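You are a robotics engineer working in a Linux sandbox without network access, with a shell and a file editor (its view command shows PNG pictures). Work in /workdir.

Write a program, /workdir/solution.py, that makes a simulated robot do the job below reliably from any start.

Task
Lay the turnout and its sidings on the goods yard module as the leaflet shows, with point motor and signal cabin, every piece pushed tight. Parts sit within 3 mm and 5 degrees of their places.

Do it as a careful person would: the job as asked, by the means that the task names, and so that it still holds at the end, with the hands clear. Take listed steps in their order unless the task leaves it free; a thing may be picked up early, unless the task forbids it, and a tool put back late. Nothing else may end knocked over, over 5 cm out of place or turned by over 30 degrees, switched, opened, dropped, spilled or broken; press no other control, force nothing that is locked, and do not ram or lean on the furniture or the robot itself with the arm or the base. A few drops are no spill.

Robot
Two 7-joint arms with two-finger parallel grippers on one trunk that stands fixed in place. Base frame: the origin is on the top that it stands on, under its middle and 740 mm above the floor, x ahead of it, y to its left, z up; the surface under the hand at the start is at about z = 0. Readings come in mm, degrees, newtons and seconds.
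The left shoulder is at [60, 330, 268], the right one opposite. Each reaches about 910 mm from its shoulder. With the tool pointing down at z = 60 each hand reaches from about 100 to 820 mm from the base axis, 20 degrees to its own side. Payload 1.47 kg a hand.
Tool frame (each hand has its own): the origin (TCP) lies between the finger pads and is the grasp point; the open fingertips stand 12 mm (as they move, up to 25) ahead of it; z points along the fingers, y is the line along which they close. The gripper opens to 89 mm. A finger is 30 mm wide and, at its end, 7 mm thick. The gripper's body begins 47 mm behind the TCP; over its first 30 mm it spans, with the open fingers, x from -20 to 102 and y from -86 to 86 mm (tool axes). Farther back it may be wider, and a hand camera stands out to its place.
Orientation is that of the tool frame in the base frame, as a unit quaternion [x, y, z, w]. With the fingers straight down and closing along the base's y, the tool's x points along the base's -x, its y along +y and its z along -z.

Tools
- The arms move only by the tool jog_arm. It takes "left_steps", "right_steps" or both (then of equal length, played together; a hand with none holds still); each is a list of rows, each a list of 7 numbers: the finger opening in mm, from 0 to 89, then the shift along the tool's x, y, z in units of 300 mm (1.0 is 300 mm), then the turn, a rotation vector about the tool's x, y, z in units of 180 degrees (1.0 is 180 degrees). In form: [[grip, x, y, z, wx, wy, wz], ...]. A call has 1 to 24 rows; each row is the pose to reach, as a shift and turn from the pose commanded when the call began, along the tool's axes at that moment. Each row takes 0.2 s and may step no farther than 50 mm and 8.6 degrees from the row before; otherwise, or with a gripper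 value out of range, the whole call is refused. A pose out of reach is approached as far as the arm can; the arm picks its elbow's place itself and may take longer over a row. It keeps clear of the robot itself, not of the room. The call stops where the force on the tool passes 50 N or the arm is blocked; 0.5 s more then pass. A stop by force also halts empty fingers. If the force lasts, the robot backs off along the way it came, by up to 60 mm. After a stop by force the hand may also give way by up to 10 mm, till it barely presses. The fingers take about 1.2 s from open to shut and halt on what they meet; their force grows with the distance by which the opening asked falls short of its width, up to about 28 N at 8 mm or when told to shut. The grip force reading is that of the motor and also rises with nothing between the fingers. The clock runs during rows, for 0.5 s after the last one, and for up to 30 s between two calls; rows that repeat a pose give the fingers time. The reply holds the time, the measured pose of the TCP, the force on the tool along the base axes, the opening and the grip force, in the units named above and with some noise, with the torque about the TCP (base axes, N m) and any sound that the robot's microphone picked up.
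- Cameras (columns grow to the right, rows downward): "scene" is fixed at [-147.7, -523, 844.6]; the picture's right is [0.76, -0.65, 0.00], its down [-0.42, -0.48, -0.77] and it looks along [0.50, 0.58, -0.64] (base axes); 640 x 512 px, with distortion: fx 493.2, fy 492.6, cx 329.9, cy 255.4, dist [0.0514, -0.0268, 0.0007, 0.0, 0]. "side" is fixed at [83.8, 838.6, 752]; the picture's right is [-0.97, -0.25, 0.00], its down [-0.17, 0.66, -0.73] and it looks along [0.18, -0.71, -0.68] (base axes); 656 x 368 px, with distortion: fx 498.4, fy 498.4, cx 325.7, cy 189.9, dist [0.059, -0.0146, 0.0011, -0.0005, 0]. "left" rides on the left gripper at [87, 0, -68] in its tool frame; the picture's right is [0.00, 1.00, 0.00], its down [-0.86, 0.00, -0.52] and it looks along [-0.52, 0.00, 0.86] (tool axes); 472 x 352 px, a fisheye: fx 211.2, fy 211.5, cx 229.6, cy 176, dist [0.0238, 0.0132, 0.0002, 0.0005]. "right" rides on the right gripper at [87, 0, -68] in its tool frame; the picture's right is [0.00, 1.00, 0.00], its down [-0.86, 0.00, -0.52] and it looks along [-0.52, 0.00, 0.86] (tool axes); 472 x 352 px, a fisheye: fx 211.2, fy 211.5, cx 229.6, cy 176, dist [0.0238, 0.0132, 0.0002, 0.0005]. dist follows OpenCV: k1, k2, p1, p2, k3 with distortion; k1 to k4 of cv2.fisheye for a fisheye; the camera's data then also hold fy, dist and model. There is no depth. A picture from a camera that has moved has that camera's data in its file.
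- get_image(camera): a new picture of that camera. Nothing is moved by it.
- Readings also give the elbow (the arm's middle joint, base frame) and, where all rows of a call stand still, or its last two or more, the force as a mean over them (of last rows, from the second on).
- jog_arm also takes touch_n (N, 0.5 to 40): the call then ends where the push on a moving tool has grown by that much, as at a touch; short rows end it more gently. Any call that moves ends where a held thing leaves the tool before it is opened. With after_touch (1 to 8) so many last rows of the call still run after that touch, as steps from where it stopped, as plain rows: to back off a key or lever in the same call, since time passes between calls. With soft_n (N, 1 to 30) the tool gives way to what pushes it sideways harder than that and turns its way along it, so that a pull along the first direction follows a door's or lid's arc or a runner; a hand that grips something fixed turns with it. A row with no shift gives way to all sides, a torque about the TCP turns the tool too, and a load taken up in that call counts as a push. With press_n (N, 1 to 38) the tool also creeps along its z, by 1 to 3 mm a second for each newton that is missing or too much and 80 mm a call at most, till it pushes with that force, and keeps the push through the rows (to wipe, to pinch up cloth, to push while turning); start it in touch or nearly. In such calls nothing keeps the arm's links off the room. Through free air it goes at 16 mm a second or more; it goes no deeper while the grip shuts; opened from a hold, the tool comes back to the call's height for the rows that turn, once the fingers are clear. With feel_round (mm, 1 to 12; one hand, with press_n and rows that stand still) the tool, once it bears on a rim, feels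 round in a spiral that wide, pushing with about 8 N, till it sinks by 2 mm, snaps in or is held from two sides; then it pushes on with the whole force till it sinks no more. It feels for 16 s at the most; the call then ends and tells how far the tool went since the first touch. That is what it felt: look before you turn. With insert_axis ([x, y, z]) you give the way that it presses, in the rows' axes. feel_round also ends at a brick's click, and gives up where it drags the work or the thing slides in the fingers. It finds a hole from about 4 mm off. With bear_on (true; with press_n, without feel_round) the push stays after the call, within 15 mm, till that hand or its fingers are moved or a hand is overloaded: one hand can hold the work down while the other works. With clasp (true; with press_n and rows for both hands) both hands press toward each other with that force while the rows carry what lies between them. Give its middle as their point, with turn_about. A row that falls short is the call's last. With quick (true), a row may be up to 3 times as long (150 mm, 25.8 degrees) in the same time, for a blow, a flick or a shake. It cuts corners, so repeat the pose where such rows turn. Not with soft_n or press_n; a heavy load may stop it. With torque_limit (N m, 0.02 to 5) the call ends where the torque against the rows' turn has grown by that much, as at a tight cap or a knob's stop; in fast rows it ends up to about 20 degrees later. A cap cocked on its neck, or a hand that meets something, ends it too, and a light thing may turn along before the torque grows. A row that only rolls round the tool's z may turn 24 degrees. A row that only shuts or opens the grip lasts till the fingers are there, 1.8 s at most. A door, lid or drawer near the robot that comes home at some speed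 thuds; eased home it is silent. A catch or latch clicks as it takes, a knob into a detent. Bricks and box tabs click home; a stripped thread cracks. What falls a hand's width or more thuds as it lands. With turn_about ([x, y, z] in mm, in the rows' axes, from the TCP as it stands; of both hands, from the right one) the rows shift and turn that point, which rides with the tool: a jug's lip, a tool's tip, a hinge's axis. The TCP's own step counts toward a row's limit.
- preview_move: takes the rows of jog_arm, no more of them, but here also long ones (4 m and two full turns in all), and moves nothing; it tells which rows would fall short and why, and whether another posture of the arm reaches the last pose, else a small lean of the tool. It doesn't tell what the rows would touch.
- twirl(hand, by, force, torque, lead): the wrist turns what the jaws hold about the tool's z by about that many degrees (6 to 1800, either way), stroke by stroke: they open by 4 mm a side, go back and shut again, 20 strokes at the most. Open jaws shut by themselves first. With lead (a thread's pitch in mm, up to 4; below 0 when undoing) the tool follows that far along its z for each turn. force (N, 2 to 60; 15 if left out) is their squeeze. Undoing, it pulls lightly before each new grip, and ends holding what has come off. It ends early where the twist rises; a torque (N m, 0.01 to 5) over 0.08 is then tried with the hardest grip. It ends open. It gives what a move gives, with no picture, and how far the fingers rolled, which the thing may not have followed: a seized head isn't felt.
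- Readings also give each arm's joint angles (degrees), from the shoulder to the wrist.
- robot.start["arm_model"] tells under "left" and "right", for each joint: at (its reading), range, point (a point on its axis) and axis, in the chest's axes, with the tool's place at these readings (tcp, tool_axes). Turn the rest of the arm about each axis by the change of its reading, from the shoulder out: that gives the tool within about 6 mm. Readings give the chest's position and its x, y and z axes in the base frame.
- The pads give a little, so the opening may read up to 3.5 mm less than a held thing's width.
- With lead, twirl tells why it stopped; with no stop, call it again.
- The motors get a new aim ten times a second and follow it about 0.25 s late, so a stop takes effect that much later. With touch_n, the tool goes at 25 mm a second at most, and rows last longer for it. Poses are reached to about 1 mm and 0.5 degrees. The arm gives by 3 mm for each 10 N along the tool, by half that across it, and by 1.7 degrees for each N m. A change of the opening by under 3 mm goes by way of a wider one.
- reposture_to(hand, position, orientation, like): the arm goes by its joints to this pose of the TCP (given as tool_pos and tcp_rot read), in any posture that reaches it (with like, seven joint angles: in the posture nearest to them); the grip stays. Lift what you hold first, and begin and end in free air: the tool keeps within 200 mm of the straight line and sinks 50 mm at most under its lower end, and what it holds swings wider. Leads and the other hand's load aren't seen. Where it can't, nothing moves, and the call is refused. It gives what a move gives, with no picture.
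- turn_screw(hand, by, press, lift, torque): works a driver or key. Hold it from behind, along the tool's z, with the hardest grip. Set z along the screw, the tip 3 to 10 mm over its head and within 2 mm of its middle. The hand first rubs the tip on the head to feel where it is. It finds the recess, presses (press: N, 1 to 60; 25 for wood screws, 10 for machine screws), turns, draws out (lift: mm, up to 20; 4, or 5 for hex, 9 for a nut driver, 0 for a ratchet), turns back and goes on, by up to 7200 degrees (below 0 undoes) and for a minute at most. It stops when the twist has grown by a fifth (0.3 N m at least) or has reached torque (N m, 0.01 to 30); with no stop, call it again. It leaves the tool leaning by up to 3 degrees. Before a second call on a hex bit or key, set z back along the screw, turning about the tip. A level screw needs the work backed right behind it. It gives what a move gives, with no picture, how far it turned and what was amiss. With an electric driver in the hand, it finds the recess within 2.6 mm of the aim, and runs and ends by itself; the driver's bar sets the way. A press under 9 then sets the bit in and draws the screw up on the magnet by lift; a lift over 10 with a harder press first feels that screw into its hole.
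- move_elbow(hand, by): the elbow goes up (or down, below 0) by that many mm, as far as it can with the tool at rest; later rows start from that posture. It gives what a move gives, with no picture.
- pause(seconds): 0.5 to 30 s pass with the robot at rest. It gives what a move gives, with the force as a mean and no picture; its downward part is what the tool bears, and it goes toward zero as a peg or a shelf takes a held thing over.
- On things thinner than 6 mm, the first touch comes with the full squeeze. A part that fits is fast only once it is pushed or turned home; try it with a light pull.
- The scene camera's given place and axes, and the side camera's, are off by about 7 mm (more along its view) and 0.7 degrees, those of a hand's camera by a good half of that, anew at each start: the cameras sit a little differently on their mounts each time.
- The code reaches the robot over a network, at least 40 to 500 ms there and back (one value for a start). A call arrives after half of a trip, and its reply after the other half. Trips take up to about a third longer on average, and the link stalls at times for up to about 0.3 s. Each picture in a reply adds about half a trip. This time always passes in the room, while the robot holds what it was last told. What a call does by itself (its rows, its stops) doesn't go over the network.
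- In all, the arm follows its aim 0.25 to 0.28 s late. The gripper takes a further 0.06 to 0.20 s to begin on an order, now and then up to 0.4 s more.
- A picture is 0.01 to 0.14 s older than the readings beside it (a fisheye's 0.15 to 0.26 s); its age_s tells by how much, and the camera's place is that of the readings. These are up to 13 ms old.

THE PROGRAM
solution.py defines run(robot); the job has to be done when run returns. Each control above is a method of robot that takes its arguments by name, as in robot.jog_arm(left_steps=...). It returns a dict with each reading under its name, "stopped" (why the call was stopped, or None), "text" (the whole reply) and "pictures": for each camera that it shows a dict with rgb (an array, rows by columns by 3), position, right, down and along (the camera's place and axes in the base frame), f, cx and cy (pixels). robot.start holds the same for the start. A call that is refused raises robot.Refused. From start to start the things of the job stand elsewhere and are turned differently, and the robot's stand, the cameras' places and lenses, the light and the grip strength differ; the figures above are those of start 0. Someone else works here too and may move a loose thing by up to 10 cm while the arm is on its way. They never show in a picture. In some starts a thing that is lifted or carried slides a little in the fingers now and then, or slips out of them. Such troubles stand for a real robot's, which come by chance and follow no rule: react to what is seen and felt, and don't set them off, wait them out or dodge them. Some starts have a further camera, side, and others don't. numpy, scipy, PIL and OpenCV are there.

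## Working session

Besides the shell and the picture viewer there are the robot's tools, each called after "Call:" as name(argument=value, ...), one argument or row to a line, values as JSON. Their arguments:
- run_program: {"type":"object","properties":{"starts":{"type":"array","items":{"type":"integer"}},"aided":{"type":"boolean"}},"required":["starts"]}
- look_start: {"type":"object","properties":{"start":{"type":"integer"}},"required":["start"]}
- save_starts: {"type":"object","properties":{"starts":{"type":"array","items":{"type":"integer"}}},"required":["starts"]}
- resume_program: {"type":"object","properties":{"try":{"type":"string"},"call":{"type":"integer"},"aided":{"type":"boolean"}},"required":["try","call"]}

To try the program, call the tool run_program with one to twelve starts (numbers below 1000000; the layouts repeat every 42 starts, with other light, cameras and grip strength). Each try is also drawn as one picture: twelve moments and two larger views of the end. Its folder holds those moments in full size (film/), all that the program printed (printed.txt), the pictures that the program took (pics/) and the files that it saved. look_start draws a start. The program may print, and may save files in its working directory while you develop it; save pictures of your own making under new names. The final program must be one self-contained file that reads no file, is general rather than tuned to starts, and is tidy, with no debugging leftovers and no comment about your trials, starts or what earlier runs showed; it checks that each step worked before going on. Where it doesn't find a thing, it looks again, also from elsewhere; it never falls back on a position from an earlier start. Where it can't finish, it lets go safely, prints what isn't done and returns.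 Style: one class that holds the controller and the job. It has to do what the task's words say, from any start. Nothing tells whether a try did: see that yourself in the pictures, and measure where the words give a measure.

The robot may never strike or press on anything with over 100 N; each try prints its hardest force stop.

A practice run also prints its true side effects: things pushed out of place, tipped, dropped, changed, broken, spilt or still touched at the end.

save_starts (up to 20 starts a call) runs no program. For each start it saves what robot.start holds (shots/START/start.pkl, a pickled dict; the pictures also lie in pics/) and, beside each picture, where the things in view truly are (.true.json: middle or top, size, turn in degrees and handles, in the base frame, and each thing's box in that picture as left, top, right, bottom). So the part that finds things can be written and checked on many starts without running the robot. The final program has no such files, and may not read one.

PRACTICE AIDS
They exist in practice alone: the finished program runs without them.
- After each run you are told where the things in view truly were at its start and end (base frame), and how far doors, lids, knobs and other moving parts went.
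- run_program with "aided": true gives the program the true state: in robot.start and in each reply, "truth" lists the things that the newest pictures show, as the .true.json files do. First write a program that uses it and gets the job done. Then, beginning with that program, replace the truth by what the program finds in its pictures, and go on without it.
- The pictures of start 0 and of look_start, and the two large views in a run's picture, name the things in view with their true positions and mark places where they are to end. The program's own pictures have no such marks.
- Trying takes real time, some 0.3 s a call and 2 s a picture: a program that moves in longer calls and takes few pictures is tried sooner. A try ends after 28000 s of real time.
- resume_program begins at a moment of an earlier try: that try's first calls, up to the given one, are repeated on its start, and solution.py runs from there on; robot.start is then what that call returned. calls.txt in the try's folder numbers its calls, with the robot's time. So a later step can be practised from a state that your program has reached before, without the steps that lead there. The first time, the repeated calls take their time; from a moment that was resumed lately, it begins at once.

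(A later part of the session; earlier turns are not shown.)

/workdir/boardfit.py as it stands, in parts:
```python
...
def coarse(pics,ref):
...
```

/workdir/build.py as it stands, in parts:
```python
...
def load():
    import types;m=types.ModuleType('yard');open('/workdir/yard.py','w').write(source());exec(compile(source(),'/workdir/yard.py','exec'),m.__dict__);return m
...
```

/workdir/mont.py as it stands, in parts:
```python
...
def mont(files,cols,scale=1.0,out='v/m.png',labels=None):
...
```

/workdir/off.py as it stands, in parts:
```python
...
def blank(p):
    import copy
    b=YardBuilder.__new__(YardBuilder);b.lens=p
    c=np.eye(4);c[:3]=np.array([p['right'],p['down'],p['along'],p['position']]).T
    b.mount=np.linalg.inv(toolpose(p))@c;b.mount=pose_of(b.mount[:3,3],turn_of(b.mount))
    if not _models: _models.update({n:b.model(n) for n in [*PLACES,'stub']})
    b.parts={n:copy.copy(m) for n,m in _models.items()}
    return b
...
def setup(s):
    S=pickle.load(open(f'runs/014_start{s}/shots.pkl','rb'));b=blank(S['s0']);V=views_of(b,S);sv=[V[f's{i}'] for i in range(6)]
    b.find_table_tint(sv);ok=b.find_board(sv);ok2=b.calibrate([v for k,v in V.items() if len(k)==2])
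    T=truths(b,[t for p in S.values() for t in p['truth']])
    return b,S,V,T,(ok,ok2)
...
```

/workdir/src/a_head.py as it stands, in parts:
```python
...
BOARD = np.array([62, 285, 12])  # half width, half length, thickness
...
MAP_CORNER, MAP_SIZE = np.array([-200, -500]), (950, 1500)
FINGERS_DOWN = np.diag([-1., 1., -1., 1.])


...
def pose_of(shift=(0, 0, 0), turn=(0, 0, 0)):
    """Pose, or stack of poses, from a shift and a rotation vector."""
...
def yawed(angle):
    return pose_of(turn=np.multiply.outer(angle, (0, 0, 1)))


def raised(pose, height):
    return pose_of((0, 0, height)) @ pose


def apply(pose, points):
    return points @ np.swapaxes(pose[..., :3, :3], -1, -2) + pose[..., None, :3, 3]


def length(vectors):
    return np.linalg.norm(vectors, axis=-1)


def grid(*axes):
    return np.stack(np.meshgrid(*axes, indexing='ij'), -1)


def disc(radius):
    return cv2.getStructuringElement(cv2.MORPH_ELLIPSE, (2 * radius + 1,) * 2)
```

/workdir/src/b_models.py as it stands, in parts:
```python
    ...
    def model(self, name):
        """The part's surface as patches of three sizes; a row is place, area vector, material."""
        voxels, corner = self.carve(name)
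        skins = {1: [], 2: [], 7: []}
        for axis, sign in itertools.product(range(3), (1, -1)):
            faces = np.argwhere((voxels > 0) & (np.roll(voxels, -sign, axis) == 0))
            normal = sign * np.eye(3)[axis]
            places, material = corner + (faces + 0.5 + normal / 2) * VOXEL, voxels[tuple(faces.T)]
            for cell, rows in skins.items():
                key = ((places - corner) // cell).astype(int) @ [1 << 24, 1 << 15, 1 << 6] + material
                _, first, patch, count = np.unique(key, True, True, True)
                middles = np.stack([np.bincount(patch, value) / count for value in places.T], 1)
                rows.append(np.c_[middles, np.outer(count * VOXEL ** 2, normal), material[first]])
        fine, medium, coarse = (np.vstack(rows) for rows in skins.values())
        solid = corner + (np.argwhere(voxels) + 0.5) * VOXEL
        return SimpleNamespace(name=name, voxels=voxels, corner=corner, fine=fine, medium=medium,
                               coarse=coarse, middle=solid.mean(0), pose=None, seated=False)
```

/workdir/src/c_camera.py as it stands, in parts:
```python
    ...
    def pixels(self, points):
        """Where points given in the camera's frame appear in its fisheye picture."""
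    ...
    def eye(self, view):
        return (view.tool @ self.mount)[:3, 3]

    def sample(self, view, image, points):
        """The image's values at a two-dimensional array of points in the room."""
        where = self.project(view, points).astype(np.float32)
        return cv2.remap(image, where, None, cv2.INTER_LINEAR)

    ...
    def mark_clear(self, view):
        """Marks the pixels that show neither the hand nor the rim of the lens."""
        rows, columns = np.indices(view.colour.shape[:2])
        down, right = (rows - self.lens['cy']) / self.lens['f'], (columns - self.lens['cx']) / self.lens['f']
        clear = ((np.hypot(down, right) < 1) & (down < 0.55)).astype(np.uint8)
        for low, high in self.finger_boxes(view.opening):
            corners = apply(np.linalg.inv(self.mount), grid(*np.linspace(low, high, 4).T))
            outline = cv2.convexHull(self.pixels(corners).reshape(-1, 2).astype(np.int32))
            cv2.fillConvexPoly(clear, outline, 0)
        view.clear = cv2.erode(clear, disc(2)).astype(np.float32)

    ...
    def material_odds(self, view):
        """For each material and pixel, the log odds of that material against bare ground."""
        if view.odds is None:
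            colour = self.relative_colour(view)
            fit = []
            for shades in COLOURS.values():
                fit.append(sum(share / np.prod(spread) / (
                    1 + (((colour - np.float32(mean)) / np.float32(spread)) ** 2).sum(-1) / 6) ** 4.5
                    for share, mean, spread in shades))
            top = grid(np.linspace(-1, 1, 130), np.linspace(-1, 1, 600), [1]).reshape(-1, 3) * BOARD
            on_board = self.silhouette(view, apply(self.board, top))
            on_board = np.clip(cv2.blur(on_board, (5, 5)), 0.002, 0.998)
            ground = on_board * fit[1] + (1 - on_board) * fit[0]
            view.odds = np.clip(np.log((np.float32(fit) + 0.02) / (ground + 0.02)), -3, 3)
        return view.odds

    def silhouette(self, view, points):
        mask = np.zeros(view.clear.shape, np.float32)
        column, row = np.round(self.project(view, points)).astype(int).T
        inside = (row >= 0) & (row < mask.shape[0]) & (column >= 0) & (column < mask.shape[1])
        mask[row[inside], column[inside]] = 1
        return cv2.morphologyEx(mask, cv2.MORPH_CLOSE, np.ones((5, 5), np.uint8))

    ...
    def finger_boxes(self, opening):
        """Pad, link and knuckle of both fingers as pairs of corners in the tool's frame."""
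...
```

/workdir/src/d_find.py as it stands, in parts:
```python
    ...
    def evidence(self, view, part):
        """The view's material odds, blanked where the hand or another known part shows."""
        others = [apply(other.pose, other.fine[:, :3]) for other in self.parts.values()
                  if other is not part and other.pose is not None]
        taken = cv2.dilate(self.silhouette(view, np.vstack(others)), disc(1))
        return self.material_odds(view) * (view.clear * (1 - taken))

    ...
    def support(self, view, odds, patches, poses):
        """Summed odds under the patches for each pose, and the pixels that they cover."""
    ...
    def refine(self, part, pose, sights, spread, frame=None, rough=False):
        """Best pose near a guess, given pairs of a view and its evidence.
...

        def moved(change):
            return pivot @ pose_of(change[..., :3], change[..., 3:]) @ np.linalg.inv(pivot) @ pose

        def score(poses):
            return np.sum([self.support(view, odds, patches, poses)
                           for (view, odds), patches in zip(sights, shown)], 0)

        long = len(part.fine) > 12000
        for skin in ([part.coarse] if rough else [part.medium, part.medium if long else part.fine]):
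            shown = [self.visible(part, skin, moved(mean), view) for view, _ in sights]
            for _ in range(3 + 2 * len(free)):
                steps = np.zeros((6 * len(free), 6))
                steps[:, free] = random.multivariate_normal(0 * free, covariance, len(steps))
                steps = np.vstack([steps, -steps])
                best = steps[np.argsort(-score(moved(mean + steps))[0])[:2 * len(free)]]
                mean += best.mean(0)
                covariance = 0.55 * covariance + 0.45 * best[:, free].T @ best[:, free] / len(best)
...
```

```bash
cd /workdir && cat lib0.py exp9.py exp8.py exp7.py train.py fitcol.py mont.py am1.py | cut -c1-260; python lay.py; ls v | head -50
```

```text
import numpy as np, cv2, pickle, math
from scipy.spatial.transform import Rotation as Rot
DOWN=np.diag([-1.,1.,-1.])
def Rz(a): return Rot.from_euler('z',a,degrees=True).as_matrix()
def Ry(a): return Rot.from_euler('y',a,degrees=True).as_matrix()
def Rx(a): return Rot.from_euler('x',a,degrees=True).as_matrix()
class X:
    def __init__(s,robot):
        s.r=robot; s.last=robot.start; s.grip={h:min(89,robot.start[h+'_opening']) for h in('left','right')}; s.log=[]; s.shots={}
    def pose(s,h):
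        return np.array(s.last[h+'_tool_pos'],float),Rot.from_quat(s.last[h+'_tcp_rot']).as_matrix()
    def rows(s,h,p,R,grip=None,step=40,astep=7.5):
        p0,R0=s.pose(h); g=s.grip[h] if grip is None else grip
        d=R0.T@(np.array(p,float)-p0); w=Rot.from_matrix(R0.T@R).as_rotvec(degrees=True)
        n=max(1,math.ceil(np.linalg.norm(d)/step),math.ceil(np.linalg.norm(w)/astep))
        return [[g,*(d*k/n/300),*(w*k/n/180)] for k in range(1,n+1)]
    def jog(s,h,rows,**kw):
        rows=[[float(v) for v in r] for r in rows]
        s.last=s.r.jog_arm(**{h+'_steps':rows},**kw); s.grip[h]=rows[-1][0]
        if s.last['stopped']: print('STOP',s.last['stopped'])
        return s.last
    def move(s,h,p,R,grip=None,step=40,**kw):
        for _ in range(4):
            rows=s.rows(h,p,R,grip,step)
            s.jog(h,rows[:24],**kw)
            if len(rows)<=24 or s.last['stopped']: break
        q,Q=s.pose(h)
        print(h,'move',np.round(p,1),'err',np.round(q-p,2),np.round(Rot.from_matrix(Q@R.T).as_rotvec(degrees=True),2),'t',s.last['clock'],s.last[h+'_joint angles'],list(s.last.get('pictures',{})))
    def shot(s,cam,name):
        r=s.r.get_image(camera=cam)
        pic=dict(r['pictures'][cam]); 
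        for k in r:
            if k.endswith('_tool_pos') or k.endswith('_tcp_rot') or k.endswith('opening') or k=='truth': pic[k]=r[k]
        s.shots[name]=pic
        return r
    def save(s,fn='shots.pkl'):
        pickle.dump(s.shots,open(fn,'wb'))
def run(robot):
    for k,v in AM1.items(): robot.start.setdefault(k,v)
    x=Z(robot);rel=x.rel
    def st(t,R): x.st(t,R);print('    ',x.last['left_joint angles'])
    rel([0,0,60],28,n=3);rel([0,0,0],60,hold=0)
    def put(name,c,R,z,w,dyaw,tgt):
        c=np.array([*c,0.])
        x.go('left',[400,400,200],Rz(-90)@DOWN)
        x.go('left',c+[0,0,130],R);st('over',R)
        rel([0,0,0],w+16,hold=0)
        x.move('left',c+[0,0,z+40],R,step=15);x.shot('left',name+'_above')
        x.move('left',c+[0,0,z],R,step=5,touch_n=4);x.shot('left',name+'_open')
        g=w-8
        rel([0,0,0],g,hold=0);st(name+' closed',R);x.shot('left',name+'_closed')
        rel([0,0,100],g,n=6,hold=3);st('lifted',R)
        x.shot('left',name+'_lifted')
        R=Rz(dyaw)@R;p=np.array([*tgt,12.+z])
        x.go('left',p+[0,0,70],R);st('carried',R)
        x.move('left',p+[0,0,14],R,step=10);x.shot('left',name+'_low');st('low',R)
        rel([0,0,-22],g,n=22,hold=0,touch_n=10);st('pushed',R);x.shot('left',name+'_down')
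        rel([0,0,0],w+12,hold=0);st('open',R)
        rel([0,0,50],w+12,n=3,hold=0);r=x.shot('left',name+'_up')
        print([(t['centre'],t['yaw']) for t in r['truth'] if t['name'].startswith(name)])
    put('point',(250,409.5),Rz(-157)@Ry(-15)@DOWN,30,42,-23,(488.25,427.3))
    put('signal',(176,435),Rz(32)@Ry(35)@DOWN,42,28,-122,(408.1,471.6))
    for i,(yaw,lean) in enumerate(((-90,0),(-30,0),(-150,0),(180,0),(120,0),(-90,31),(-20,-25),(30,-20),(-60,-20),(90,0))):
        x.look(f'end{i}',[440,455,30],yaw,lean,190)
    x.save()
def run(robot):
    for k,v in AM1.items(): robot.start.setdefault(k,v)
    x=Z(robot);st,rel=x.st,x.rel
    rel([0,0,60],28,n=3);rel([0,0,0],89,hold=0)
    for y in (20,90,160,230,300,370,440,500):
        x.look(f'top{y}',[445,y,25],-90,31,175)
    for y in (40,140,230,440,480):
        x.look(f'near{y}',[440,y,22],0.01-20,-20,170)
    for y in (130,430,480):
        x.look(f'far{y}',[455,y,22],-170,-5,170)
    for i,(yaw,lean) in enumerate(((-90,0),(-30,0),(-150,0),(180,0),(120,0),(-90,31))):
        x.look(f'peg{i}',[450,450,16],yaw,lean,160)
    for i,(yaw,lean) in enumerate(((-90,31),(180,31),(180,0),(180,-20),(-120,0),(120,0),(-90,0),(-120,-15))):
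        x.look(f'mot{i}',[244,407,10],yaw,lean,160)
        x.look(f'cab{i}',[176,435,25],yaw,lean,170)
    x.save()
def run(robot):
    x=Z(robot);st,rel=x.st,x.rel
    T={t['name'].split()[0]:t for t in robot.start['truth']}
    x.go('right',[300,-450,337],Rz(-90)@DOWN,1)
    x.go('left',[350,500,250],Rz(-90)@DOWN,1)
    def lay(name,off,s,ang,joint):
        t=T[name];Q=Rz(t['yaw']);d=Q@Rz(ang)@[0,1,0]
        c=np.array([*t['centre'][:2],0])+Q@[off[0],off[1],0]-s*d
        R=Rz(t['yaw']+ang-90)@DOWN
        x.go('left',[c[0],c[1],90],R,1)
        rel([0,0,0],32,hold=0)
        x.move('left',[c[0],c[1],52],R,step=15);x.shot('left',name+'_above')
        x.move('left',[c[0],c[1],28],R,step=5,touch_n=4)
        rel([0,0,0],14,hold=0);st(name+' closed')
        rel([0,0,48],14,n=4,hold=3);st('lifted')
        if x.last['left_opening']<17: return False
        x.shot('left',name+'_lifted');x.shot('side',name+'_side')
        R=Rz(ang-90)@DOWN;d=Rz(ang)@[0,1,0];p=np.array([*joint,0])-(s+11)*d
        x.move('left',p+[0,0,75],R,step=20)
        if x.last['left_opening']<17: return False
        x.move('left',p+[0,0,46],R,step=10);x.shot('left',name+'_low')
        rel([0,0,-12],14,n=8,hold=0,touch_n=3);st('down')
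        e=p-x.pose('left')[0];e[2]=0
        rel(e,14,hold=0);x.shot('left',name+'_down')
        rel(d*22,14,n=22,hold=0,touch_n=10);st('pushed');print('   travel',(x.pose('left')[0]-p)@d)
        rel([0,0,0],28,hold=0);st('open')
        rel([0,0,50],28,n=3,hold=0);r=x.shot('left',name+'_up')
        print([(t['centre'],t['yaw']) for t in r['truth'] if t['name'].startswith(name)])
        return True
    for a in (('feeder',(0,28.5),32,0,(455.7,507.5)),('turnout',(13.5,115.5),50,0,(455.7,443.5)),('level',(0,24.5),28,0,(455.7,205.5)),('red',(0,19.5),23,0,(455.7,149.5)),
              ('curved',(8.65,66),62,-9.46,(428.9,206.5)),('concrete',(0,19.5),23,0,(411.7,64.5))):
        if not lay(*a): break
    x.save()
from off import *
import sys,os
def cases():
    for s in (0,2,5,10,16,22):
        b,S,V,T,ok=setup(s)
        for v in V.values(): b.mark_clear(v)
        yield s,b,V,T
def sights(b,part,V,n=3):
    c=apply(part.pose,part.middle)[0];r=[]
    for k,v in V.items():
        if b.sample(v,v.clear,apply(part.pose,part.coarse[:,:3])[None]).mean()>.9: r.append((length(b.eye(v)-c),k))
    return [k for _,k in sorted(r)[:n]]
if __name__=='__main__':
    D={m:[] for m in MATERIALS};refine=len(sys.argv)>1;rng=np.random.default_rng(0)
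    for s,b,V,T in cases():
        for n,P in T.items(): b.parts[n].pose=P
        b.parts['stub'].pose=b.board@pose_of((16,284.5,12));out=[]
        for n in T:
            part=b.parts[n];ks=sights(b,part,V,4)
            if refine:
                f=b.refine(part,part.pose,[(V[k],b.evidence(V[k],part)) for k in ks[:2]],(1,1,0,0,0,1))
                d=np.linalg.inv(T[n])@f.pose;out.append('%s %4.1f %4.1f %4.1f q%.1f'%(n[:3],*(apply(d,part.middle)[0]-part.middle)[:2],turn_of(d)[2],f.quality));part.pose=f.pose
            for k in ks:
                v=V[k];c=b.relative_colour(v);p=b.visible(part,part.fine,part.pose,v);W=apply(part.pose,p[:,:3]);ray=b.eye(v)-W
                w=((p[:,3:6]@part.pose[:3,:3].T)*ray).sum(1)/length(ray)**3*211**2*b.sample(v,v.clear,W[None])[0]
                col=b.sample(v,c,W[None])[0]
                for m in np.unique(p[:,6]).astype(int): i=p[:,6]==m;D[MATERIALS[m]].append(np.c_[col[i],w[i]*(0.3 if n in('turnout','curve') else 1)])
        for k,v in V.items():
            c=b.relative_colour(v);sil=b.silhouette(v,np.vstack([apply(p.pose,p.fine[:,:3]) for p in b.parts.values()]))
            near=cv2.dilate(sil,disc(9))>0;far=cv2.dilate(sil,disc(1))==0
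            bx,by=b.board[:2,3]
            for m,G in (('table',grid(np.arange(135,bx-66,.7),np.arange(by-280,by+280,.7),[0])),('board',grid(np.arange(bx-60,bx+60,.7),np.arange(by-280,by+280,.7),[12]))):
                G=G.reshape(-1,3);G=G[length(G-b.eye(v))<330]
                reg=(b.silhouette(v,G)>0)&far&(v.clear>0)
                for sel,w in ((reg&near,1),(reg&(rng.random(reg.shape)<.05),1)): D[m].append(np.c_[c[sel],np.full(sel.sum(),w)])
        print(s,' | '.join(out))
    pickle.dump({m:np.vstack(v) for m,v in D.items()},open('col.pkl','wb'))
import pickle,numpy as np,cv2
D=pickle.load(open('col.pkl','rb'));K=dict(table=2,board=2,track=2,block=1,steel=1,concrete=1)
def tfit(X,w,k):
    o=np.argsort(X[:,0]);cw=np.cumsum(w[o])/w.sum();mu=np.array([X[o][(cw>i/k)&(cw<=(i+1)/k)].mean(0) for i in range(k)]);sd=np.tile(X.std(0),(k,1));pi=np.ones(k)/k
    for _ in range(40):
        d=(((X[:,None]-mu)/sd)**2).sum(-1);r=pi/sd.prod(1)/(1+d/6)**4.5;r*=(w/r.sum(1))[:,None];u=r*9/(6+d)
        pi=r.sum(0)/r.sum();mu=(u.T@X)/u.sum(0)[:,None];sd=np.sqrt(np.einsum('nk,nkd->kd',u,(X[:,None]-mu)**2)/r.sum(0)[:,None])
    return pi,mu,np.maximum(sd*1.1,[.05,.02,.012])
out="# Shades of each material: share, mean and spread of log brightness, red against blue and green\n# against both, all relative to the bare table.\nCOLOURS = {\n"
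ims=[]
for m,X in D.items():
    X=X[X[:,3]>0];X=X[np.random.default_rng(0).permutation(len(X))[:60000]]
    pi,mu,sd=tfit(X[:,:3],X[:,3],K.get(m,1))
    rows=['(%s, (%.2f, %.2f, %.3f), (%.2f, %.2f, %.3f))'%('%.1f'%p if len(pi)>1 else '1',*a,*s) for p,a,s in zip(pi,mu,sd)]
    out+="    '%s': [%s],\n"%(m,(',\n'+' '*(len(m)+9)).join(rows))
    H=np.histogram2d(X[:,1],X[:,0],bins=(100,120),range=((-1,1.2),(-2.4,.9)),weights=X[:,3])[0];H=np.log1p(H/H.max()*100)
    im=cv2.resize(cv2.applyColorMap((H/H.max()*255).astype(np.uint8),cv2.COLORMAP_JET)[::-1],None,fx=2,fy=2,interpolation=0);cv2.drawMarker(im,(174,109),(255,255,255),0,400,1);ims.append(im)
open('src/colours.txt','w').write(out+'}\n');print(out)
from mont import mont;mont(ims,6,1.0,labels=list(D))
import cv2,sys,numpy as np
def mont(files,cols,scale=1.0,out='v/m.png',labels=None):
    ims=[]
    for i,f in enumerate(files):
        im=cv2.imread(f) if isinstance(f,str) else f
        im=cv2.resize(im,None,fx=scale,fy=scale,interpolation=cv2.INTER_CUBIC if scale>1 else cv2.INTER_AREA)
        if labels: cv2.putText(im,str(labels[i]),(4,16),0,0.55,(0,255,255),2)
        ims.append(im)
    H=max(i.shape[0] for i in ims);W=max(i.shape[1] for i in ims)
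    rows=(len(ims)+cols-1)//cols
    M=np.zeros((rows*H,cols*W,3),np.uint8)
    for k,im in enumerate(ims):
        r,c=divmod(k,cols);M[r*H:r*H+im.shape[0],c*W:c*W+im.shape[1]]=im
    cv2.imwrite(out,M)
AM1={'arm_model': {'left': {'at': [-86.88, -15.03, -1.64, 112.69, -0.43, 82.34, 91.59], 'range': [[-175.0, 175.0], [-116.0, 118.0], [-175.0, 175.0], [-3.0, 181.0], [-175.0, 175.0], [-95.0, 178.0], [-175.0, 175.0]], 'point': [[60.0, 330.0, 0.0], [60.0, 330.0, 0
a.png
b.png
l0.png
l1.png
l2.png
m.png
```

View /workdir/start0/pics/000_scene.png

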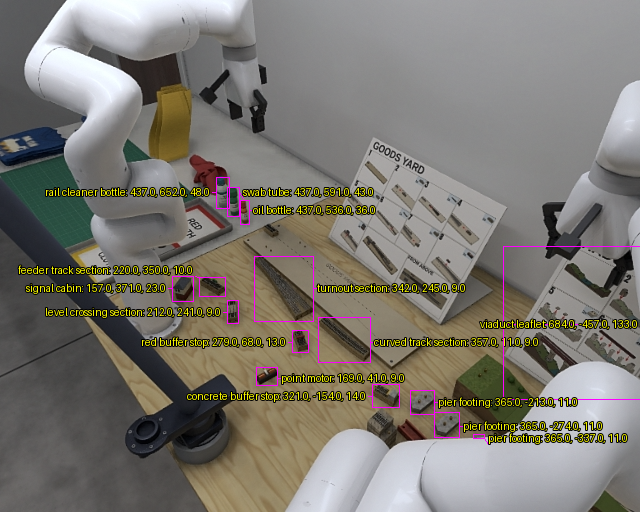

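View /workdir/v/m.png

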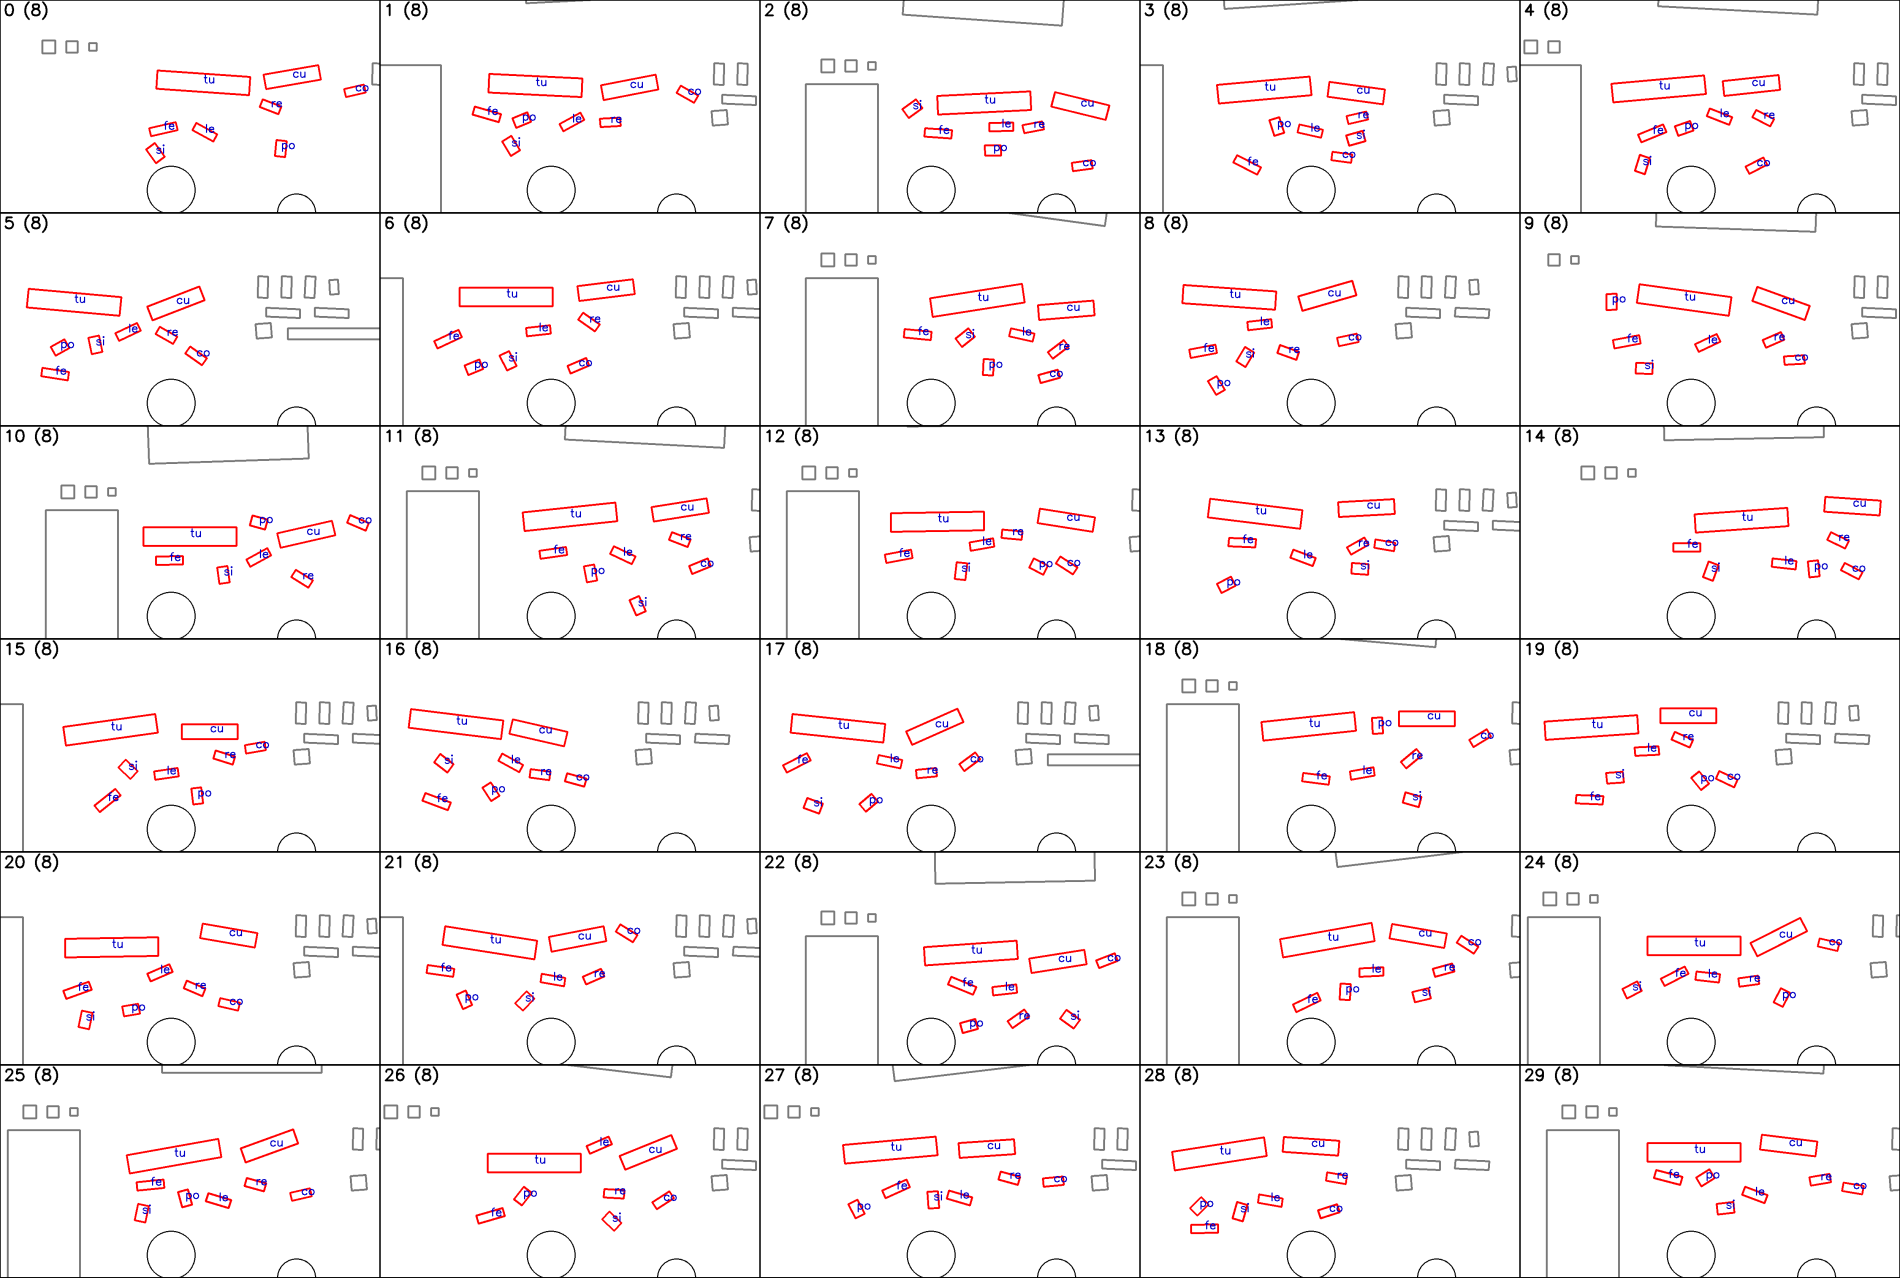

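```bash
cd /workdir && cat exp10.py && python -c "
import pickle,numpy as np
s=pickle.load(open('shots/0/start.pkl','rb'))
print(s.keys())
for h in ('left','right'):
  for k,v in s['arm_model'][h].items(): print(h,k,v)
print({k:v for k,v in s['pictures']['left'].items() if k!='rgb'})
"; tail -n 30 runs/011_start1/calls.txt | cut -c1-220; ls runs
```

```text
def run(robot):
    x=Z(robot)
    x.go('right',[250,-520,340],Rz(-90)@DOWN,1)
    x.rel([0,0,0],89,hold=0)
    def cam(name,c,yaw,lean):
        R=Rz(yaw)@Ry(lean)@DOWN
        if x.go('left',np.array(c,float)-R@[87,0,-68.],R,1):
            x.shot('left',name)
    for i,y in enumerate((660,510,360,210,60,-90)): cam(f's{i}',(290,y,300),-90,10)
    T={t['name'].split()[0]:t for t in x.shots['s0']['truth']+x.shots['s1']['truth']+x.shots['s2']['truth']+x.shots['s3']['truth']+x.shots['s4']['truth']+x.shots['s5']['truth']}
    bx,by=T['oil']['centre'][:2];by-=84
    cam('r0',(bx,by-560,230),-90,10);cam('r1',(bx,by-540,230),170,10)
    cam('r2',(bx,by-300,230),170,10)
    for i,(yaw,z,dy) in enumerate(((170,230,-60),(100,230,-70),(-140,300,-20),(-90,220,-40),(-40,230,-90))): cam(f'l{i}',(bx,by+dy,z),yaw,10)
    for n in ('feeder','level','red','concrete','point','signal','turnout','curved'):
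        c=np.array(T[n]['centre']);az=np.degrees(np.arctan2(c[1]-330,c[0]-60));r=np.hypot(c[1]-330,c[0]-60)
        if r<260: yaw,lean=az+180,-15
        else: yaw,lean=-90,0
        R=Rz(yaw)@Ry(lean)@DOWN
        cam(n,c-R@[-0.3,0,0.954]*190,yaw,lean)
    x.save()
dict_keys(['stopped', 'text', 'clock', 'left_tool_pos', 'left_tcp_rot', 'left_wrist_force', 'left_torque', 'left_opening', 'left_grasp_force', 'left_joint angles', 'left_elbow', 'right_tool_pos', 'right_tcp_rot', 'right_wrist_force', 'right_torque', 'right_opening', 'right_grasp_force', 'right_joint angles', 'right_elbow', 'chest position', 'chest axes', 'pictures', 'arm_model'])
left at [-69.4, -19.7, 41.22, 113.27, 12.92, 82.14, 148.32]
left range [[-175.0, 175.0], [-116.0, 118.0], [-175.0, 175.0], [-3.0, 181.0], [-175.0, 175.0], [-95.0, 178.0], [-175.0, 175.0]]
left point [[60.0, 330.0, 0.0], [60.0, 330.0, 0.0], [25.3, 237.5, 275.9], [70.7, 260.2, 289.2], [377.3, 429.2, 316.4], [377.3, 429.2, 316.4], [441.8, 469.1, 219.2]]
left axis [[0.0, 0.0, -1.0], [-0.9361, 0.3518, 0.0], [0.1186, 0.3156, -0.9415], [-0.4858, 0.8454, 0.2222], [-0.8424, -0.5206, 0.139], [-0.5256, 0.8507, 0.0007], [0.0022, 0.0006, 1.0]]
left slides [False, False, False, False, False, False, False]
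left tcp [441.4, 469.0, 69.4]
left tool_axes [[-1.0, -0.0005, 0.0022], [-0.0005, 1.0, -0.0006], [-0.0022, -0.0006, -1.0]]
right at [110.41, -47.21, -74.76, 93.02, -45.8, 99.02, -146.9]
right range [[-175.0, 175.0], [-116.0, 118.0], [-175.0, 175.0], [-3.0, 181.0], [-175.0, 175.0], [-95.0, 178.0], [-175.0, 175.0]]
right point [[60.0, -330.0, 0.0], [60.0, -330.0, 0.0], [135.0, -531.5, 199.1], [179.2, -505.1, 209.2], [485.8, -371.5, 316.3], [485.8, -371.5, 316.3], [549.5, -330.0, 219.3]]
right axis [[0.0, 0.0, 1.0], [-0.9372, -0.3488, 0.0], [0.2559, -0.6878, 0.6793], [-0.4749, 0.5226, 0.708], [0.8273, 0.5394, 0.1568], [-0.5461, 0.8377, 0.0], [0.0, 0.0, -1.0]]
right slides [False, False, False, False, False, False, False]
right tcp [549.5, -330.0, 69.5]
right tool_axes [[-1.0, 0.0, 0.0], [0.0, 1.0, 0.0], [0.0, 0.0, -1.0]]
{'position': array([354.5, 468.3, 406.2]), 'right': array([-9.e-04,  1.e+00, -3.e-04]), 'down': array([0.8563, 0.0009, 0.5164]), 'along': array([ 5.164e-01,  3.000e-04, -8.563e-01]), 'f': 211.2, 'cx': 229.6, 'cy': 176.0, 'fy': 211.5, 'dist': array([0.0238, 0.0132, 0.0002, 0.0005]), 'model': 'fisheye', 'age_s': 0.253}
86 135.2 s get_image
87 137.9 s jog_arm
88 139.3 s jog_arm
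89 139.6 s get_image
90 141.6 s jog_arm
91 142.6 s jog_arm
92 142.9 s get_image
93 147.2 s jog_arm
94 148.4 s jog_arm
95 149.8 s jog_arm
96 150.1 s get_image
97 151.7 s reposture_to
98 153.2 s jog_arm
99 154.7 s jog_arm
100 154.9 s get_image
101 156.9 s jog_arm
102 159.0 s jog_arm
103 161.2 s jog_arm
104 161.5 s get_image
105 161.9 s get_image
106 164.1 s jog_arm
107 165.6 s jog_arm
108 165.8 s get_image
109 168.0 s jog_arm
110 169.0 s jog_arm
111 169.3 s get_image
112 174.2 s jog_arm
113 175.6 s jog_arm
114 177.1 s jog_arm
115 177.4 s get_image
003_start7
004_start1
005_start1
006_start1
007_start1
008_start1
009_start1
010_start1
011_start1
012_start1
013_start1
014_start0
014_start10
014_start16
014_start2
014_start22
014_start5
```

```bash
cd /workdir && grep -E "pushed|travel|^\[|down" runs/011_start1/printed.txt | cut -c1-220; ls runs/011_start1; cat runs/013_start1/printed.txt | cut -c1-200
```

```text
down [455.2 465.2  40.8] [0.1 0.1 0.3] F [0.5, -0.2, 0.3] T [0.03, -0.01, 0.0] o 21.9 22.1 ['stopped in row 6 (left hand): the force on the tool changed ']
pushed [455.8 476.5  40.6] [-0.1  0.1  0.2] F [-0.1, -1.2, 0.6] T [-0.06, 0.06, -0.16] o 21.9 22.0 ['heard: snap', 'stopped in row 18 (left hand): the force on the tool changed']
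   travel 12.0
[([456.0, 479.0, 22.0], 0.0)]
down [455.3 382.5  41.5] [-0.1 -0.4 -0. ] F [-0.6, 0.1, 1.0] T [-0.05, 0.06, -0.05] o 24.0 25.5 ['stopped in row 5 (left hand): the force on the tool changed ']
pushed [455.1 394.2  41.2] [-0.6 -0.4 -0.5] F [0.4, -1.9, 0.4] T [-0.12, -0.02, -0.03] o 24.0 25.6 ['heard: snap', 'stopped in row 18 (left hand): the force on the tool changed']
   travel 11.699999999999989
[([443.0, 328.0, 21.0], 0.0)]
down [456.5 166.5  39.8] [ 0.2 -0.3 -0. ] F [-0.4, 0.5, 0.1] T [-0.03, -0.03, -0.01] o 22.1 21.4 ['stopped in row 7 (left hand): the force on the tool changed ']
pushed [455.  178.3  40.2] [-0.2 -0.4 -0.2] F [0.6, -1.3, -0.7] T [0.05, 0.0, 0.04] o 22.1 21.1 ['heard: snap', 'stopped in row 19 (left hand): the force on the tool changed']
   travel 11.800000000000011
[([455.0, 181.0, 21.0], 0.0)]
down [456.  115.1  39.4] [ 0.2  0.2 -0.2] F [0.4, 0.2, 0.3] T [-0.04, 0.0, 0.0] o 21.9 21.7 ['stopped in row 6 (left hand): the force on the tool changed ']
pushed [454.9 126.2  39.5] [-0.3  0.2 -0.2] F [1.4, -1.2, 0.2] T [-0.03, -0.01, 0.0] o 21.9 22.1 ['heard: snap', 'stopped in row 17 (left hand): the force on the tool changed']
   travel 10.700000000000003
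[([455.0, 130.0, 25.0], 0.0)]
down [417.5 134.3  40.4] [-0.   0.3 -9.7] F [-0.8, 0.1, 0.0] T [0.01, 0.0, 0.02] o 22.4 24.3 ['stopped in row 5 (left hand): the force on the tool changed ']
pushed [418.5 144.   40.7] [-0.4  0.2 -9.5] F [-0.9, -2.0, -1.7] T [-0.01, 0.04, 0.12] o 22.4 24.3 ['heard: snap', 'stopped in row 17 (left hand): the force on the tool changed']
   travel 9.640629678243377
[([421.0, 139.0, 21.0], 0.0)]
down [411.4  31.1  40.5] [-0.1  0.1  0.1] F [0.5, 0.5, 0.3] T [0.01, 0.03, 0.01] o 22.0 21.6 ['stopped in row 6 (left hand): the force on the tool changed ']
pushed [411.3  42.2  40.6] [-0.   0.2 -0. ] F [0.2, -0.4, 0.5] T [0.04, 0.01, -0.06] o 22.0 21.8 ['heard: snap', 'stopped in row 20 (left hand): the force on the tool changed']
   travel 11.700000000000003
[([411.0, 46.0, 26.0], 0.0)]
calls.txt
film
film.png
pics
printed.txt
shots.pkl
solution.py
over [249.6 409.3 129.7] [-0.2 -0.2 -0.1] F [0.0, -0.1, 0.0] T [0.0, -0.03, 0.01] o 60.0 0.1 []
     [-16.6, -34.3, -6.6, 162.6, -3.4, 66.5, 3.2]
point closed [249.8 409.3  30.1] [0.1 0.  0. ] F [-0.5, 0.0, -1.1] T [0.01, 0.0, 0.01] o 42.0 21.3 []
     [-15.7, -14.1, -7.9, 168.8, -3.2, 40.3, 2.6]
lifted [250.9 410.2 130.1] [0.1 0.  0. ] F [0.5, 0.0, -0.6] T [0.01, -0.01, 0.02] o 42.0 21.4 []
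     [-16.4, -33.9, -6.5, 162.2, -3.6, 66.6, 3.6]
carried [487.4 427.5 112. ] [0.1 0.1 0.1] F [-0.2, -0.3, 0.4] T [0.05, 0.03, -0.01] o 42.0 20.5 []
     [-8.6, 13.7, -2.9, 118.1, -2.7, 62.9, -10.0]
low [488.8 426.4  56.3] [ 0.1  0.1 -0. ] F [0.5, 0.2, -1.5] T [-0.01, -0.02, -0.03] o 42.0 21.0 []
     [-8.6, 19.7, -2.8, 120.1, -2.6, 54.8, -9.6]
pushed [489.3 427.8  46.4] [ 0.2  0.1 -0. ] F [-0.4, 0.2, 0.0] T [0.03, 0.0, 0.0] o 42.0 21.0 ['stopped in row 14 (left hand): the force on the tool changed']
     [-8.7, 21.1, -2.9, 120.1, -2.6, 53.5, -9.7]
open [490.  427.5  46.7] [ 0.2  0.1 -0. ] F [-0.1, 0.0, 0.9] T [0.01, 0.05, -0.03] o 54.1 0.1 []
     [-8.7, 21.2, -2.9, 120.0, -2.6, 53.6, -9.7]
[([483.0, 428.0, 22.0], -91.0)]
over [175.7 435.5 129.5] [ 0.2 -0.1  0.1] F [-0.2, 0.3, 0.4] T [0.0, 0.0, 0.02] o 54.1 0.1 []
     [-67.9, -26.5, 30.6, 157.0, 6.3, 81.0, 165.0]
signal closed [176.  435.2  42.4] [ 0.1  0.  -0. ] F [0.0, -0.7, 0.6] T [-0.03, 0.0, 0.01] o 27.4 18.7 []
     [-70.8, -8.0, 34.2, 161.5, 1.0, 59.9, 173.0]
lifted [176.4 435.  141.6] [ 0.1  0.  -0.1] F [-0.1, -0.4, 0.8] T [0.0, 0.01, -0.01] o 27.4 19.3 []
     [-68.0, -28.2, 30.4, 155.9, 6.4, 83.6, 164.3]
carried [408.4 471.9 123.4] [-0.   0.3 -0.2] F [-0.1, 0.2, -0.7] T [0.01, -0.01, -0.01] o 27.4 19.2 []
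     [-17.9, -8.5, 11.1, 149.4, -49.1, 46.3, 120.2]
low [408.2 471.3  68.5] [ 0.1 -0.5 -0.1] F [-0.5, -0.2, -0.8] T [-0.03, -0.02, -0.03] o 27.4 19.2 []
     [-19.1, 1.1, 10.9, 149.5, -60.4, 41.1, 133.0]
pushed [407.8 472.1  54.2] [ 0.2 -0.4  0. ] F [-0.2, 0.3, 0.0] T [0.09, 0.06, 0.02] o 27.4 19.1 ['heard: snap', 'stopped in row 19 (left hand): the force on the tool changed']
     [-19.0, 3.9, 10.5, 149.0, -63.5, 40.4, 136.4]
open [407.7 472.1  54.2] [ 0.2 -0.4  0. ] F [-0.3, -0.6, -0.2] T [-0.01, 0.0, 0.01] o 40.6 0.1 []
     [-19.0, 3.9, 10.5, 149.0, -63.5, 40.4, 136.4]
[([408.0, 473.0, 35.0], -90.0)]
```

```bash
cd /workdir && python - <<'E'
import re
p='src/c_camera.py';t=open(p).read()
t=t.replace('''        """Marks the pixels that show neither the hand nor the rim of the lens."""
        rows, columns = np.indices(view.colour.shape[:2])
        down, right = (rows - self.lens['cy']) / self.lens['f'], (columns - self.lens['cx']) / self.lens['f']
        clear = ((np.hypot(down, right) < 1) & (down < 0.55)).astype(np.uint8)
        for low, high in self.finger_boxes(view.opening):
            corners = apply(np.linalg.inv(self.mount), grid(*np.linspace(low, high, 4).T))
            outline = cv2.convexHull(self.pixels(corners).reshape(-1, 2).astype(np.int32))
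            cv2.fillConvexPoly(clear, outline, 0)
''','''        """Marks the pixels that show neither the robot nor the rim of the lens."""
        rows, columns = np.indices(view.colour.shape[:2])
        down = (rows - self.lens['cy']) / self.lens['f']
        right = (columns - self.lens['cx']) / self.lens['f']
        clear = ((np.hypot(down, right) < 1) & (down < 0.55)).astype(np.uint8)
        bodies = [apply(view.tool, fill(box, 8)) for box in self.finger_boxes(view.opening)]
        rings = yawed(np.arange(0, 360, 15))[:, None, :3, 0] * POST_RADIUS + grid([0], [0], [0, 60, 120])[0]
        bodies += [rings.reshape(-1, 3) + post for post in self.posts]
        for body in bodies:
            points = apply(np.linalg.inv(view.tool @ self.mount), body)
            if (points[:, 2] > 0).any():
                outline = cv2.convexHull(self.pixels(points[points[:, 2] > 0]).astype(np.int32))
                cv2.fillConvexPoly(clear, outline, 0)
''')
t=t.replace('''        """For each material and pixel, the log odds of that material against bare ground."""''',
'''        """For each material and pixel, the log odds of that material against bare ground.

        The first layer instead holds the odds of anything at all but bare ground.
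        """''')
t=t.replace('''            view.odds = np.clip(np.log((np.float32(fit)''','''            fit[0] = np.ones_like(ground)
            view.odds = np.clip(np.log((np.float32(fit)''')
open(p,'w').write(t)
p='src/a_head.py';t=open(p).read()
t=t.replace('''FINGERS_DOWN = np.diag([-1., 1., -1., 1.])
''','''MARGINS = (1, 3, 6, 12)  # a pose's clearance is the number of these that it keeps sideways
POST_RADIUS = 64  # the arm's foot and the trunk's pole
FINGERS_DOWN = np.diag([-1., 1., -1., 1.])
# Palm, camera and wrist as pairs of corners in the tool's frame.
HAND_BOXES = [((-37, -38, -150), (37, 38, -47)), ((30, -25, -100), (104, 25, -47)),
              ((-50, -50, -250), (50, 50, -150))]
HOVER = 60
RUN_UP = 15
''')
t=t.replace('''    return pose_of((0, 0, height)) @ pose
''','''    return pose_of(np.multiply.outer(height, (0, 0, 1))) @ pose


def pointing(yaw, lean):
    """A tool turned about the vertical and leant so that its camera rises."""
    return yawed(yaw) @ pose_of(turn=np.multiply.outer(lean, (0, 1, 0))) @ FINGERS_DOWN
''')
t=t.replace('''def disc(radius):''','''def fill(box, spacing):
    """Points all over a box that is given by two corners."""
    axes = [np.linspace(low, high, int(abs(high - low) / spacing) + 2) for low, high in zip(*box)]
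    return grid(*axes).reshape(-1, 3)


def disc(radius):''')
open(p,'w').write(t)
p='off.py';t=open(p).read()
t=t.replace("b.lens=p\n","b.lens=p;b.posts=np.array([[60,330,0],[0,0,0.]])\n")
open(p,'w').write(t)
E
cat >> src/d_find.py <<'E'

    def occupied(self, views, points):
        """Which points of a two-dimensional array are never seen against bare ground."""
        votes, sightings = np.zeros((2, *points.shape[:2]))
        for view in views:
            rays = points - self.eye(view)
            seen = (self.sample(view, view.clear, points) == 1) & (-rays[..., 2] > 0.5 * length(rays))
            taken = cv2.GaussianBlur(self.material_odds(view)[0], (0, 0), 1)
            votes += seen & (self.sample(view, taken, points) > -1)
            sightings += seen
        return (votes == sightings) & (sightings >= 2)

    def on_ground(self, points):
        """The points of the table or the board under these."""
        on_board = (abs(apply(np.linalg.inv(self.board), points)) < BOARD)[..., :2].all(-1)
        return np.concatenate([points[..., :2], BOARD[2] * on_board[..., None]], -1)

    def resting(self, part, turn=(0, 0, 0)):
        """The part, turned so, lying on the ground with its middle over the origin."""
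        pose = pose_of(turn=turn) @ pose_of(-part.middle)
        return raised(pose, -apply(pose, part.medium[:, :3])[:, 2].min())

    def crowding(self, view, part, pose):
        """How much of a ring around the part shows anything but ground and known parts."""
        shape = self.silhouette(view, apply(pose, part.fine[:, :3]))
        ring = (cv2.dilate(shape, disc(7)) > cv2.dilate(shape, disc(3))) & (view.clear > 0)
        return (self.evidence(view, part)[0][ring] > 0.5).sum() / (ring.sum() + 1)

    def search(self, part, views, cells, rest):
        """Fits of the part at those few cells where it matches the views best."""
        sights = [(view, self.evidence(view, part)) for view in views]
        ranks = length(cells[:, None] - [self.eye(view) for view in views]).argsort(1).argsort(1)
        turned = yawed(np.arange(0, 360, 6 if part.long else 15)) @ rest
        poses = pose_of(cells)[:, None] @ turned
        patches = part.coarse[(part.coarse[:, 3:6] @ rest[2, :3] >= 0) & (length(part.coarse[:, 3:6]) > 6)]
        patches = patches[::3 if part.long else 1]
        sums = np.zeros((2, *poses.shape[:2]))
        for (view, odds), rank in zip(sights, ranks.T):
            for cell in np.flatnonzero(rank < 2):
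                sums[:, cell] += self.support(view, odds, patches, poses[cell])
        quality, fits = sums[0] / (sums[1] + 50), []
        for _ in range(4):
            cell, yaw = np.unravel_index(quality.argmax(), quality.shape)
            near = [sight for sight, rank in zip(sights, ranks[cell]) if rank < 3]
            fit = max((self.refine(part, poses[cell, index], near, (3, 3, 0, 0, 0, 4), rough=True)
                       for index in (yaw, yaw - len(turned) // 2)), key=lambda fit: fit.quality)
            fit.quality -= 3 * np.mean([self.crowding(view, part, fit.pose) for view, _ in near])
            fits.append(fit)
            quality[length(cells - cells[cell]) < 30] = -np.inf
        return fits
E
python - <<'E'
p='/workdir/src/d_find.py';t=open(p).read()
t=t.replace("""        long = len(part.fine) > 12000
        for skin in ([part.coarse] if rough else [part.medium, part.medium if long else part.fine]):""","""        for skin in [part.coarse] if rough else [part.medium, part.medium if part.long else part.fine]:""")
open(p,'w').write(t)
p='/workdir/src/b_models.py';t=open(p).read()
t=t.replace("coarse=coarse, middle=solid.mean(0), pose=None, seated=False)","coarse=coarse, middle=solid.mean(0), long=np.ptp(solid[:, 1]) > 100,\n                               pose=None, seated=False)")
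open(p,'w').write(t)
E
cat > t1.py <<'E'
from off import *
from mont import mont
ims=[]
for s in (0,2,5,10,16,22):
    b,S,V,T,ok=setup(s);sv=[V[f's{i}'] for i in range(6)]
    b.parts['stub'].pose=b.board@pose_of((16,284.5,12))
    plan=grid(np.arange(40,520,3),np.arange(-300,860,3),[0.])[:,:,0];g=b.on_ground(plan)
    t=time.time();occ=[b.occupied(sv,g+[0,0,h]) for h in (8,20,40,60)]
    im=np.dstack([occ[0]*120+occ[1]*120,occ[2]*255,occ[3]*255]).astype(np.uint8)[::-1,::-1]
    ims.append(np.ascontiguousarray(im));print(time.time()-t)
mont(ims,2,2.0)
E
python t1.py
```

```text
2.40710711479187
1.7894096374511719
1.9378721714019775
2.0732951164245605
1.6977999210357666
1.7082343101501465
```

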